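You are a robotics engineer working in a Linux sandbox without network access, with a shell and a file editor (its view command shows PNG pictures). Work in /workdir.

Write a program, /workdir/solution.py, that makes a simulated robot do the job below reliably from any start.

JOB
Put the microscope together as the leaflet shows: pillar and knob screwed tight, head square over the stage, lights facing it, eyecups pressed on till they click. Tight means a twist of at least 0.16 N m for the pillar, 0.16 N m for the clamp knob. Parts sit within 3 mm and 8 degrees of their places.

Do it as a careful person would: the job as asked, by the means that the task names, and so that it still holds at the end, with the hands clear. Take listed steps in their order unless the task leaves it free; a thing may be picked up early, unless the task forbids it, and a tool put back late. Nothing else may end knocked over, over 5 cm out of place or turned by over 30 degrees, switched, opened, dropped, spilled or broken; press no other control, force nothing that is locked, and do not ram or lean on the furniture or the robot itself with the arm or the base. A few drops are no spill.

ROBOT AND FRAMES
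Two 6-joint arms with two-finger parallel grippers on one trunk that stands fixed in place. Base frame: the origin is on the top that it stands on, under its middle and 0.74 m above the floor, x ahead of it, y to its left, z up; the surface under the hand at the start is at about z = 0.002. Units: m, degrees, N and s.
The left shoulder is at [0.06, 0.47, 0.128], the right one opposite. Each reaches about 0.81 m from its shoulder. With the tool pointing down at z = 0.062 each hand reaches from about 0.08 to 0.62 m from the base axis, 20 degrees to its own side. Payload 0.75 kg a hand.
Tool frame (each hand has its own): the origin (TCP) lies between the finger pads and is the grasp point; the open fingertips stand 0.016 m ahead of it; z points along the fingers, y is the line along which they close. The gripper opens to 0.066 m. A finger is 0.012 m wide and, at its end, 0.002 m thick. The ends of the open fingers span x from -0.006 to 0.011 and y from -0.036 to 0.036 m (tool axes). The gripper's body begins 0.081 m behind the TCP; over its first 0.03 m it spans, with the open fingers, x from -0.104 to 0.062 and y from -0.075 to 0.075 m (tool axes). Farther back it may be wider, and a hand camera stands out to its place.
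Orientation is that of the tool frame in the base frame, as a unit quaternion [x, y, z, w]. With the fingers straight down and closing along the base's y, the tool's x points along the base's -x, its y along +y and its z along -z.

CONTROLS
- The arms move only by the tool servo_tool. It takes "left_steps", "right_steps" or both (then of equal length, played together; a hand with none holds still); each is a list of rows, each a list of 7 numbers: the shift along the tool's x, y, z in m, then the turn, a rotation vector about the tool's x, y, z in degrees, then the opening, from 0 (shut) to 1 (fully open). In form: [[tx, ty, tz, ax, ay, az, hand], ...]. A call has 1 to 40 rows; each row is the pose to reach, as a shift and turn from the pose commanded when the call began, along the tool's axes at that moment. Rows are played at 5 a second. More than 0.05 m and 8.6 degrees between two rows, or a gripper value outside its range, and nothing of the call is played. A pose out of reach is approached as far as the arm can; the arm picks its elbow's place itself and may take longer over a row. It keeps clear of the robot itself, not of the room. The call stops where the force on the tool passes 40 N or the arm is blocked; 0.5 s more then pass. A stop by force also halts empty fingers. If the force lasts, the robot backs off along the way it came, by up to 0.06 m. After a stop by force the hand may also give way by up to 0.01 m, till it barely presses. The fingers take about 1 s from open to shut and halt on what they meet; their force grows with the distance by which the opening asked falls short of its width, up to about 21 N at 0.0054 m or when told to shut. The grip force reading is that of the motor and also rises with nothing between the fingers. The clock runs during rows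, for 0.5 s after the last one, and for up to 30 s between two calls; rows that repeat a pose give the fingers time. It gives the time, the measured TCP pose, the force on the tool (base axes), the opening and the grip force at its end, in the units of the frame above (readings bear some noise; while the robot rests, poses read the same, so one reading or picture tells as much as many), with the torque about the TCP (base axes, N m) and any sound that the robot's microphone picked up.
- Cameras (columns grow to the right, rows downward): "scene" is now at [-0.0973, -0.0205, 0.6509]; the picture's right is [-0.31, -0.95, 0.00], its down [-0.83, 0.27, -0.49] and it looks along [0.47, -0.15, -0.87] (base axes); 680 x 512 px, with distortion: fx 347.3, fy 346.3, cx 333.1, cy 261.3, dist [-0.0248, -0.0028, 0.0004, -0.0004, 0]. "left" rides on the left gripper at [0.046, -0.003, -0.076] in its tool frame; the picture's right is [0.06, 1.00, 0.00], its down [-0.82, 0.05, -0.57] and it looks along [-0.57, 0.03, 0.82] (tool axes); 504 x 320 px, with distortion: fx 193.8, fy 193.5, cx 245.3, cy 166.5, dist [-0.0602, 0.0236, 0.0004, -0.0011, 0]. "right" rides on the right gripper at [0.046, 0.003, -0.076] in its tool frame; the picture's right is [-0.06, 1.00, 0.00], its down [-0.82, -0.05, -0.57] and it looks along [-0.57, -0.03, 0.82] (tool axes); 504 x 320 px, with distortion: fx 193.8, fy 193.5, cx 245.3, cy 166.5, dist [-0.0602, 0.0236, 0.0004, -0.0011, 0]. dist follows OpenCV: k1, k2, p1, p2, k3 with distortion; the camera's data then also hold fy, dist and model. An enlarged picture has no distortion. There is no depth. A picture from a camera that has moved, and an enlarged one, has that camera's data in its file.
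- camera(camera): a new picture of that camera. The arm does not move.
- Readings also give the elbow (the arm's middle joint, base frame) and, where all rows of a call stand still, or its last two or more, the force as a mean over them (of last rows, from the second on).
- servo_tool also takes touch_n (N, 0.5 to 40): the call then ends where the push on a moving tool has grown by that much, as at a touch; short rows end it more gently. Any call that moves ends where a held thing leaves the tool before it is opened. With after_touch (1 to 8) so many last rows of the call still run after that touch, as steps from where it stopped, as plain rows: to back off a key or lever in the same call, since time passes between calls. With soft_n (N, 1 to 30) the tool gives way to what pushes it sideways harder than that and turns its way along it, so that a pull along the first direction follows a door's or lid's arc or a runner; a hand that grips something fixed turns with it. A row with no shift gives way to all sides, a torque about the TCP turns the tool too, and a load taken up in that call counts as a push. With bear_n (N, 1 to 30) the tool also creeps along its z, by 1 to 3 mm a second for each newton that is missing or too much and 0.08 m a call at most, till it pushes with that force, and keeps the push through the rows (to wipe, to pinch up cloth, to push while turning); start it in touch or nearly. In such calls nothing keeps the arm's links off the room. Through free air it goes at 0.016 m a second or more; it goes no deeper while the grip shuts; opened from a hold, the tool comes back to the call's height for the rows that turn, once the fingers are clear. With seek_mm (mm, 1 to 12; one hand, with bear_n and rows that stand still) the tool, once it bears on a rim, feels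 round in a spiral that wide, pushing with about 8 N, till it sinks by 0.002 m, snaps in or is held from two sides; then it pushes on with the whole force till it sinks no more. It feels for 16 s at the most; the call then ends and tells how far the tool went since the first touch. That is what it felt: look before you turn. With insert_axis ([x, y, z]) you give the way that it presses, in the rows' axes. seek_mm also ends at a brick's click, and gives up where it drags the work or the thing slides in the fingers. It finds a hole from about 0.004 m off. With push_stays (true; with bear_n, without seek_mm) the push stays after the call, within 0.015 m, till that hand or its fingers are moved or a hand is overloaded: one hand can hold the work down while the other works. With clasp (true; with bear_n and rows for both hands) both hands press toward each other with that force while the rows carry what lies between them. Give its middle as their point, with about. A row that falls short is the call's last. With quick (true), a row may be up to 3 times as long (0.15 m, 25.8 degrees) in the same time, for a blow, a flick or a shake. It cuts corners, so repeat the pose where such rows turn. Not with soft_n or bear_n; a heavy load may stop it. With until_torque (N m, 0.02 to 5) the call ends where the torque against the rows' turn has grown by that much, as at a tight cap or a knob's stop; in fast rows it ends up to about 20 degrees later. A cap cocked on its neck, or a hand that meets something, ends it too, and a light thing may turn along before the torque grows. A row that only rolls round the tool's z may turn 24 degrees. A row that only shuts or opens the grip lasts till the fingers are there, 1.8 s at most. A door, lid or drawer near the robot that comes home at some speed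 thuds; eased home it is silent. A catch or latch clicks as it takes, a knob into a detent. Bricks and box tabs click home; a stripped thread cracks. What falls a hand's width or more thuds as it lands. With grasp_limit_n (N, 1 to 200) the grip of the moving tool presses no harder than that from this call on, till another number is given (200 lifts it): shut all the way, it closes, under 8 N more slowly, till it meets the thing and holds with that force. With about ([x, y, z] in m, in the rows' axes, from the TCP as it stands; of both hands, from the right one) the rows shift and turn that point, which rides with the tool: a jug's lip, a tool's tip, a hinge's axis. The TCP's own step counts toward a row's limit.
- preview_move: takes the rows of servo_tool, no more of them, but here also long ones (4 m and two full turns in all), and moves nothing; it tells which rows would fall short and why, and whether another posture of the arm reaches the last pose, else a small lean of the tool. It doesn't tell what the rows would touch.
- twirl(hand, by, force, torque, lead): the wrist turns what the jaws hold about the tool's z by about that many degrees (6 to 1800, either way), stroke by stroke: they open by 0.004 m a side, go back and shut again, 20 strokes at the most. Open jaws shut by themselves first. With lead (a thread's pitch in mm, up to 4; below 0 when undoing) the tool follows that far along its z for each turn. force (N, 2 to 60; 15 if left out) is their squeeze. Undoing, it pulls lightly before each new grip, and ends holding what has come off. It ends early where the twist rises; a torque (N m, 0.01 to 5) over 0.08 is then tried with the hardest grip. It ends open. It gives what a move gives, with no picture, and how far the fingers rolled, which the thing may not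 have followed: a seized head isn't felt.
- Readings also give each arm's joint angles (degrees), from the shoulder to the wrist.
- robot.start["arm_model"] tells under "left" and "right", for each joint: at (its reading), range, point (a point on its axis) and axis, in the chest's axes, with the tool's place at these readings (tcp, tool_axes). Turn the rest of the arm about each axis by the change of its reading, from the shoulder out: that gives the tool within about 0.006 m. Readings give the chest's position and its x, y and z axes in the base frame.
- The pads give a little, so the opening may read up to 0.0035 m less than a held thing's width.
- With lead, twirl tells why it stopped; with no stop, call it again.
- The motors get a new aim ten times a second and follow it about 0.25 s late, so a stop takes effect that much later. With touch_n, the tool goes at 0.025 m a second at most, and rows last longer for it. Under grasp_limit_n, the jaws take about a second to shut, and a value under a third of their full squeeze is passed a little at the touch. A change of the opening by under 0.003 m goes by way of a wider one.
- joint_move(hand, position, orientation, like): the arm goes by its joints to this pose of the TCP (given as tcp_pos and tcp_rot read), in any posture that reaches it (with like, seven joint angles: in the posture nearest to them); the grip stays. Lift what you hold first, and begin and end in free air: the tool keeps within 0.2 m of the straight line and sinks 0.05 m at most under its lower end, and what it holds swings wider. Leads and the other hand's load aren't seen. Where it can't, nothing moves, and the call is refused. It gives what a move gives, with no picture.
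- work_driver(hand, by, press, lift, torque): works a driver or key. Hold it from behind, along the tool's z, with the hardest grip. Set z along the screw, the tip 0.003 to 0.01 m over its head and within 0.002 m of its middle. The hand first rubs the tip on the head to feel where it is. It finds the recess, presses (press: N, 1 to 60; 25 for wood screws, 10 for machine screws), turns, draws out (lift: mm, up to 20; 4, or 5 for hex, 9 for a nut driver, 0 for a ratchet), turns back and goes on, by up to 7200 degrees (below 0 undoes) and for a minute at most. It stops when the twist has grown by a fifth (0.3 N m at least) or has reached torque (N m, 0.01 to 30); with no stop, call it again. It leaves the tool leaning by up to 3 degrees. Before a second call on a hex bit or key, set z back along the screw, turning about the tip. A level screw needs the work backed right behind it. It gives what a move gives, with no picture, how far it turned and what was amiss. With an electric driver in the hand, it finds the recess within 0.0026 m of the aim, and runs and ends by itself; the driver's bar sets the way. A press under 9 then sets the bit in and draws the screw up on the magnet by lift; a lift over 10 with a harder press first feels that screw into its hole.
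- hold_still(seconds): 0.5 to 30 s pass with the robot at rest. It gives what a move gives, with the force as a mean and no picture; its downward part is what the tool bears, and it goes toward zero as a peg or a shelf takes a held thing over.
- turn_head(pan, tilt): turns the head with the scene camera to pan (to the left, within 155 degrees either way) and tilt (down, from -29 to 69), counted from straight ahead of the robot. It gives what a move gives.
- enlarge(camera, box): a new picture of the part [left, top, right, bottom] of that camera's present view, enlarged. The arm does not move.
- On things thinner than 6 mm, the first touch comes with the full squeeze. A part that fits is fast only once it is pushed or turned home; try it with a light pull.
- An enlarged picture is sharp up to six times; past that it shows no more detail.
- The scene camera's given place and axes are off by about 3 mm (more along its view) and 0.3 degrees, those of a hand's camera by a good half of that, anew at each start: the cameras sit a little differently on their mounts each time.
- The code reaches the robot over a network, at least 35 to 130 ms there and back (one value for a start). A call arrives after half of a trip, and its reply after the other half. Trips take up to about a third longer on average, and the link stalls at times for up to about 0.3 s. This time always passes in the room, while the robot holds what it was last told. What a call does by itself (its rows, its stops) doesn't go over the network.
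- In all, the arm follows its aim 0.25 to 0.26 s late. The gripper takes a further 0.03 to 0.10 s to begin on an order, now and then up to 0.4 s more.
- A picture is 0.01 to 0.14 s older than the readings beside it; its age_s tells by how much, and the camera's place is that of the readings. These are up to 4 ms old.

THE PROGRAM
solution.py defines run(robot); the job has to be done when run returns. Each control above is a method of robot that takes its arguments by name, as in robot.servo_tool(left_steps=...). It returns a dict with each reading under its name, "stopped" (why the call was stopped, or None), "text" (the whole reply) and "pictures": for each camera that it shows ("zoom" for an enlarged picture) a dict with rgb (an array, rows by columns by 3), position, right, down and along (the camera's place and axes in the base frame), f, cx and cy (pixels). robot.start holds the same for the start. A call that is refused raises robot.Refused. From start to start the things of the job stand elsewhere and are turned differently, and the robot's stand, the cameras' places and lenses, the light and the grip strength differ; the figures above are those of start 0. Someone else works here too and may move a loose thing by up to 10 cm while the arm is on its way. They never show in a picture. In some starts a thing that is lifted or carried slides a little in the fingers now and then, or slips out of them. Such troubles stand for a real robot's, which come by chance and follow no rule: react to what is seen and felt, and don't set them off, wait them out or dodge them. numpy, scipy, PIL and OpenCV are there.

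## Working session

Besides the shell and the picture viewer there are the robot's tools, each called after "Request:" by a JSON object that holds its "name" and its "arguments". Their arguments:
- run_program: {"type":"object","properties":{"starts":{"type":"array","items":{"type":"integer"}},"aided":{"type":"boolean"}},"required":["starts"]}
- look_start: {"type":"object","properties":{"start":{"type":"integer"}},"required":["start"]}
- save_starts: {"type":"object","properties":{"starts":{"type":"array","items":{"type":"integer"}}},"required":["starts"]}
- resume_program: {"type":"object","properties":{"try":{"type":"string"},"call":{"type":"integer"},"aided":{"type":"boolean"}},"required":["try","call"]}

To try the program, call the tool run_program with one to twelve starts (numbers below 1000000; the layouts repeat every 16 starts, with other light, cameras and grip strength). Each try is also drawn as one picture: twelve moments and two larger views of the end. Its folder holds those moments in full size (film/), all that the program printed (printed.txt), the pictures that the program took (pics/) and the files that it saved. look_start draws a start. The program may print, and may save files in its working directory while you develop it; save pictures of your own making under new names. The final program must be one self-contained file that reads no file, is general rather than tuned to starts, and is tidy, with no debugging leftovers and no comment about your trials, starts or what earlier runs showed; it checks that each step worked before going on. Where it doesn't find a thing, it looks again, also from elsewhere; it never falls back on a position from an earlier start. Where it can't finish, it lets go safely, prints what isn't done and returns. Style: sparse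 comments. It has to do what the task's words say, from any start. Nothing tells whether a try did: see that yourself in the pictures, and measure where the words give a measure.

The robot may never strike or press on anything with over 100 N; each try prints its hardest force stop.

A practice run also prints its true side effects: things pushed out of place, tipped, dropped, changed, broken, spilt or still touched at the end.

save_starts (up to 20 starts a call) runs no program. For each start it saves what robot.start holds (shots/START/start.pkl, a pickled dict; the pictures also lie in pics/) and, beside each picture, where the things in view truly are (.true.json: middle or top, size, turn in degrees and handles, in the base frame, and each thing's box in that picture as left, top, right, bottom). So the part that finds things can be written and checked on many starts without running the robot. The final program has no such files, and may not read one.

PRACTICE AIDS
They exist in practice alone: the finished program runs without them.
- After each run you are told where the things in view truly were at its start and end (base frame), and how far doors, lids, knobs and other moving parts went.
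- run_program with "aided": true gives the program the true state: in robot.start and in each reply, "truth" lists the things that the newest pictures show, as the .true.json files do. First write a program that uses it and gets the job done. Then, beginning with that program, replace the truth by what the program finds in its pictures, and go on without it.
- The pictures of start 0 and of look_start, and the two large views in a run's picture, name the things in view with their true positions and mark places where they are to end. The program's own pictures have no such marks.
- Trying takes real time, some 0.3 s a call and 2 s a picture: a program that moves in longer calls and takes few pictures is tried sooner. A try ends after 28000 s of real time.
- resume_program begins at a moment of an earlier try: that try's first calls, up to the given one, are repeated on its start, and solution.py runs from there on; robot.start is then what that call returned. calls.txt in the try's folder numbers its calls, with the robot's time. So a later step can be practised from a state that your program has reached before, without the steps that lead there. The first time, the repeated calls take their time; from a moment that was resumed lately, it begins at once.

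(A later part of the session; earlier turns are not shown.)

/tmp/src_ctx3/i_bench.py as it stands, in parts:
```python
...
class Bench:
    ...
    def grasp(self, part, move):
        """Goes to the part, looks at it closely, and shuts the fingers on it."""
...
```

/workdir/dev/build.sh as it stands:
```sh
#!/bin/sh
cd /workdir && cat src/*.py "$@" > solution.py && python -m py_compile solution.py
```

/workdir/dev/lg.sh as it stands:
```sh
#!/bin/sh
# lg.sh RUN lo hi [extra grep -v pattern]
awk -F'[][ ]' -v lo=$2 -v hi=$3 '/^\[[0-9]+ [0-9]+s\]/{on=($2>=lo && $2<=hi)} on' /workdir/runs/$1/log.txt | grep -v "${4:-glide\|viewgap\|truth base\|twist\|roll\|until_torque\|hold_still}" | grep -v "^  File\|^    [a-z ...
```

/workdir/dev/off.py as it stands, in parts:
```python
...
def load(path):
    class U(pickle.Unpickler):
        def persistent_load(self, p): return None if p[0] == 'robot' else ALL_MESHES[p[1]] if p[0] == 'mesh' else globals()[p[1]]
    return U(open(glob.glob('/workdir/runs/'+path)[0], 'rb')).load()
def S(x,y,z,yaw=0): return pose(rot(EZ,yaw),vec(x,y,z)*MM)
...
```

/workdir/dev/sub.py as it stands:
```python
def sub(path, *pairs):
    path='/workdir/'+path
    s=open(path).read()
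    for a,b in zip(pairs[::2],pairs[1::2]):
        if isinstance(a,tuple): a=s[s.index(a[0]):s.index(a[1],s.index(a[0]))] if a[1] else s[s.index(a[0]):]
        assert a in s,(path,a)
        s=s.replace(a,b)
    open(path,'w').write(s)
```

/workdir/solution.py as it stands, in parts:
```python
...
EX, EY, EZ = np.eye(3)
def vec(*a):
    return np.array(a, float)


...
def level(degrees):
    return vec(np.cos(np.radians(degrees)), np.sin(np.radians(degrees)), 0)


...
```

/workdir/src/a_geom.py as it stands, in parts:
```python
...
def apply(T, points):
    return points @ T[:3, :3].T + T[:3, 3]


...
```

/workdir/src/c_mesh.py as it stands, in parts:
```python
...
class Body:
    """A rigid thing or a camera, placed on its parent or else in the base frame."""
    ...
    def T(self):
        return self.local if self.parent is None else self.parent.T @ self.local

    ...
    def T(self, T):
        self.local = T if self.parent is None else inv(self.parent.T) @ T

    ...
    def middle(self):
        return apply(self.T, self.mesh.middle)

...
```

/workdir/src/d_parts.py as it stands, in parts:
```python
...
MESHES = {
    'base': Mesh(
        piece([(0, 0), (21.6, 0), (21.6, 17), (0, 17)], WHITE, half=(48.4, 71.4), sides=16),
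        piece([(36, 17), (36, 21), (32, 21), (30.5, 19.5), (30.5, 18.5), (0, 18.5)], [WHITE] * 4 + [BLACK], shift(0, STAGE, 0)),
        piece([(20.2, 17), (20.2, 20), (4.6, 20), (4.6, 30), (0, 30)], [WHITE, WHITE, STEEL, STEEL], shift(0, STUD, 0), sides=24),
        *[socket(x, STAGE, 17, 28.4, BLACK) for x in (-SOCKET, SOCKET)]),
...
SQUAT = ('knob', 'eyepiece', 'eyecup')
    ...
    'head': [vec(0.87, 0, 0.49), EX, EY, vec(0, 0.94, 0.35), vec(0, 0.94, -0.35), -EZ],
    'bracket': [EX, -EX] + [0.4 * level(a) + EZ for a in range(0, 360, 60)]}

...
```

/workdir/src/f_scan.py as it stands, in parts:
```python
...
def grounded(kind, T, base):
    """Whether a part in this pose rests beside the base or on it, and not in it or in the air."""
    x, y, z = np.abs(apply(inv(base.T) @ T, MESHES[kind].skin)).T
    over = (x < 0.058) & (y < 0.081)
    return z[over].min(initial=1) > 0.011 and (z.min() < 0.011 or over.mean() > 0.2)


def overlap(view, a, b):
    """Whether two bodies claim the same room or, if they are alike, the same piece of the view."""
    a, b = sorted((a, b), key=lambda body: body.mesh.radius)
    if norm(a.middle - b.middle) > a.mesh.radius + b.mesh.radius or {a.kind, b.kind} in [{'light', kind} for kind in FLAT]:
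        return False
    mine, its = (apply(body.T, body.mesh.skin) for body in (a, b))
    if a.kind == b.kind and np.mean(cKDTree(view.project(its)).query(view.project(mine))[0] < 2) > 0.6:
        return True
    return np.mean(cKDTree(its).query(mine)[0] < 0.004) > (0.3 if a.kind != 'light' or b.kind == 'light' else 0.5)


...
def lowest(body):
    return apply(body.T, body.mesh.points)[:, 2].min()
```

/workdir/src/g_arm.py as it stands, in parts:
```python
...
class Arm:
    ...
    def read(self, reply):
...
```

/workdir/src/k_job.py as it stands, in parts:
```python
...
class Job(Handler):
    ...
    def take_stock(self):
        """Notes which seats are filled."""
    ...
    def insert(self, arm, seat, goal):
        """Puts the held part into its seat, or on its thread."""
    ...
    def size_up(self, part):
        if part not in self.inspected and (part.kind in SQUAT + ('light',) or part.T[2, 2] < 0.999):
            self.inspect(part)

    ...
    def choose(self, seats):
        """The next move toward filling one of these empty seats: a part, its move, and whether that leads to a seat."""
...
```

```bash
cd /workdir && cat > /tmp/t1.py <<'EOF'
exec(open('/workdir/dev/off.py').read())
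b=load(sys.argv[1]+'*'); b.take_stock()
op=[seats for seats in b.steps if not all(s.fast for s in seats)]
seats=[s for s in op[0] if not s.part]
b.inspect=lambda p: b.inspected.append(p)
t=time.time()
try:
    p,m,d=b.choose(seats)
    print(sys.argv[1], seats[0].kind, '->', p.kind, p.middle.round(3), 'up', p.T[2,:3].round(2), m.arm and (m.arm.side, m.grasp.lean, round(m.cost,2), m.end[:3,3].round(3), m.end[2,:3].round(2)), d, f'{time.time()-t:.0f}s')
except Trouble as e: print(sys.argv[1],'FAIL',e, f'{time.time()-t:.0f}s')
EOF
ls runs/036_start121/*.pkl runs/036_start113/*.pkl runs/036_start112/*.pkl | xargs -n1 basename | tr '\n' ' '; (python /tmp/t1.py 036_start117/recover_151 & python /tmp/t1.py 036_start122/recover_185; wait)
```

```text
recover_1038.pkl recover_1081.pkl recover_289.pkl recover_564.pkl recover_608.pkl recover_651.pkl recover_694.pkl recover_737.pkl recover_780.pkl recover_823.pkl recover_866.pkl recover_909.pkl recover_952.pkl recover_995.pkl step_bracket_385.pkl step_head_1012.pkl step_head_1055.pkl step_head_1098.pkl step_head_546.pkl step_head_582.pkl step_head_625.pkl step_head_668.pkl step_head_711.pkl step_head_754.pkl step_head_797.pkl step_head_840.pkl step_head_883.pkl step_head_926.pkl step_head_969.pkl step_knob_426.pkl step_knob_461.pkl step_light_100.pkl step_light_138.pkl step_light_172.pkl step_light_204.pkl step_light_240.pkl step_light_53.pkl step_pillar_271.pkl step_pillar_309.pkl step_plate_15.pkl recover_138.pkl recover_186.pkl recover_234.pkl recover_282.pkl recover_330.pkl recover_378.pkl recover_426.pkl recover_474.pkl recover_522.pkl recover_55.pkl recover_570.pkl recover_618.pkl recover_666.pkl recover_86.pkl step_plate_102.pkl step_plate_15.pkl step_plate_153.pkl step_plate_201.pkl step_plate_249.pkl step_plate_297.pkl step_plate_345.pkl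 step_plate_393.pkl step_plate_441.pkl step_plate_48.pkl step_plate_489.pkl step_plate_537.pkl step_plate_585.pkl step_plate_633.pkl step_plate_681.pkl step_plate_70.pkl recover_341.pkl recover_364.pkl recover_385.pkl recover_446.pkl recover_555.pkl recover_58.pkl recover_606.pkl recover_624.pkl recover_640.pkl recover_656.pkl recover_672.pkl recover_688.pkl recover_704.pkl recover_720.pkl step_bracket_324.pkl step_bracket_360.pkl step_bracket_381.pkl step_bracket_402.pkl step_bracket_427.pkl step_bracket_464.pkl step_bracket_493.pkl step_bracket_521.pkl step_bracket_572.pkl step_bracket_606.pkl step_bracket_624.pkl step_bracket_640.pkl step_bracket_656.pkl step_bracket_672.pkl step_bracket_688.pkl step_bracket_704.pkl step_bracket_720.pkl step_bracket_736.pkl step_light_118.pkl step_light_152.pkl step_light_50.pkl step_light_73.pkl step_pillar_186.pkl step_pillar_219.pkl step_plate_16.pkl 036_start117/recover_151 light -> light [ 0.23 -0.07  0.02] up [-0.04  1.   -0.01] ('left', np.int64(-105), np.float64(5.39), array([0.43, 0.07, 0.01]), array([-0.04,  1.  ,  0.  ])) False 9s
036_start122/recover_185 light -> light [ 0.25 -0.11  0.02] up [ 0.78 -0.62 -0.02] ('right', np.float64(-97.5), np.float64(1.74), array([ 0.09, -0.11,  0.02]), array([ 0.76, -0.61, -0.22])) False 12s
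```

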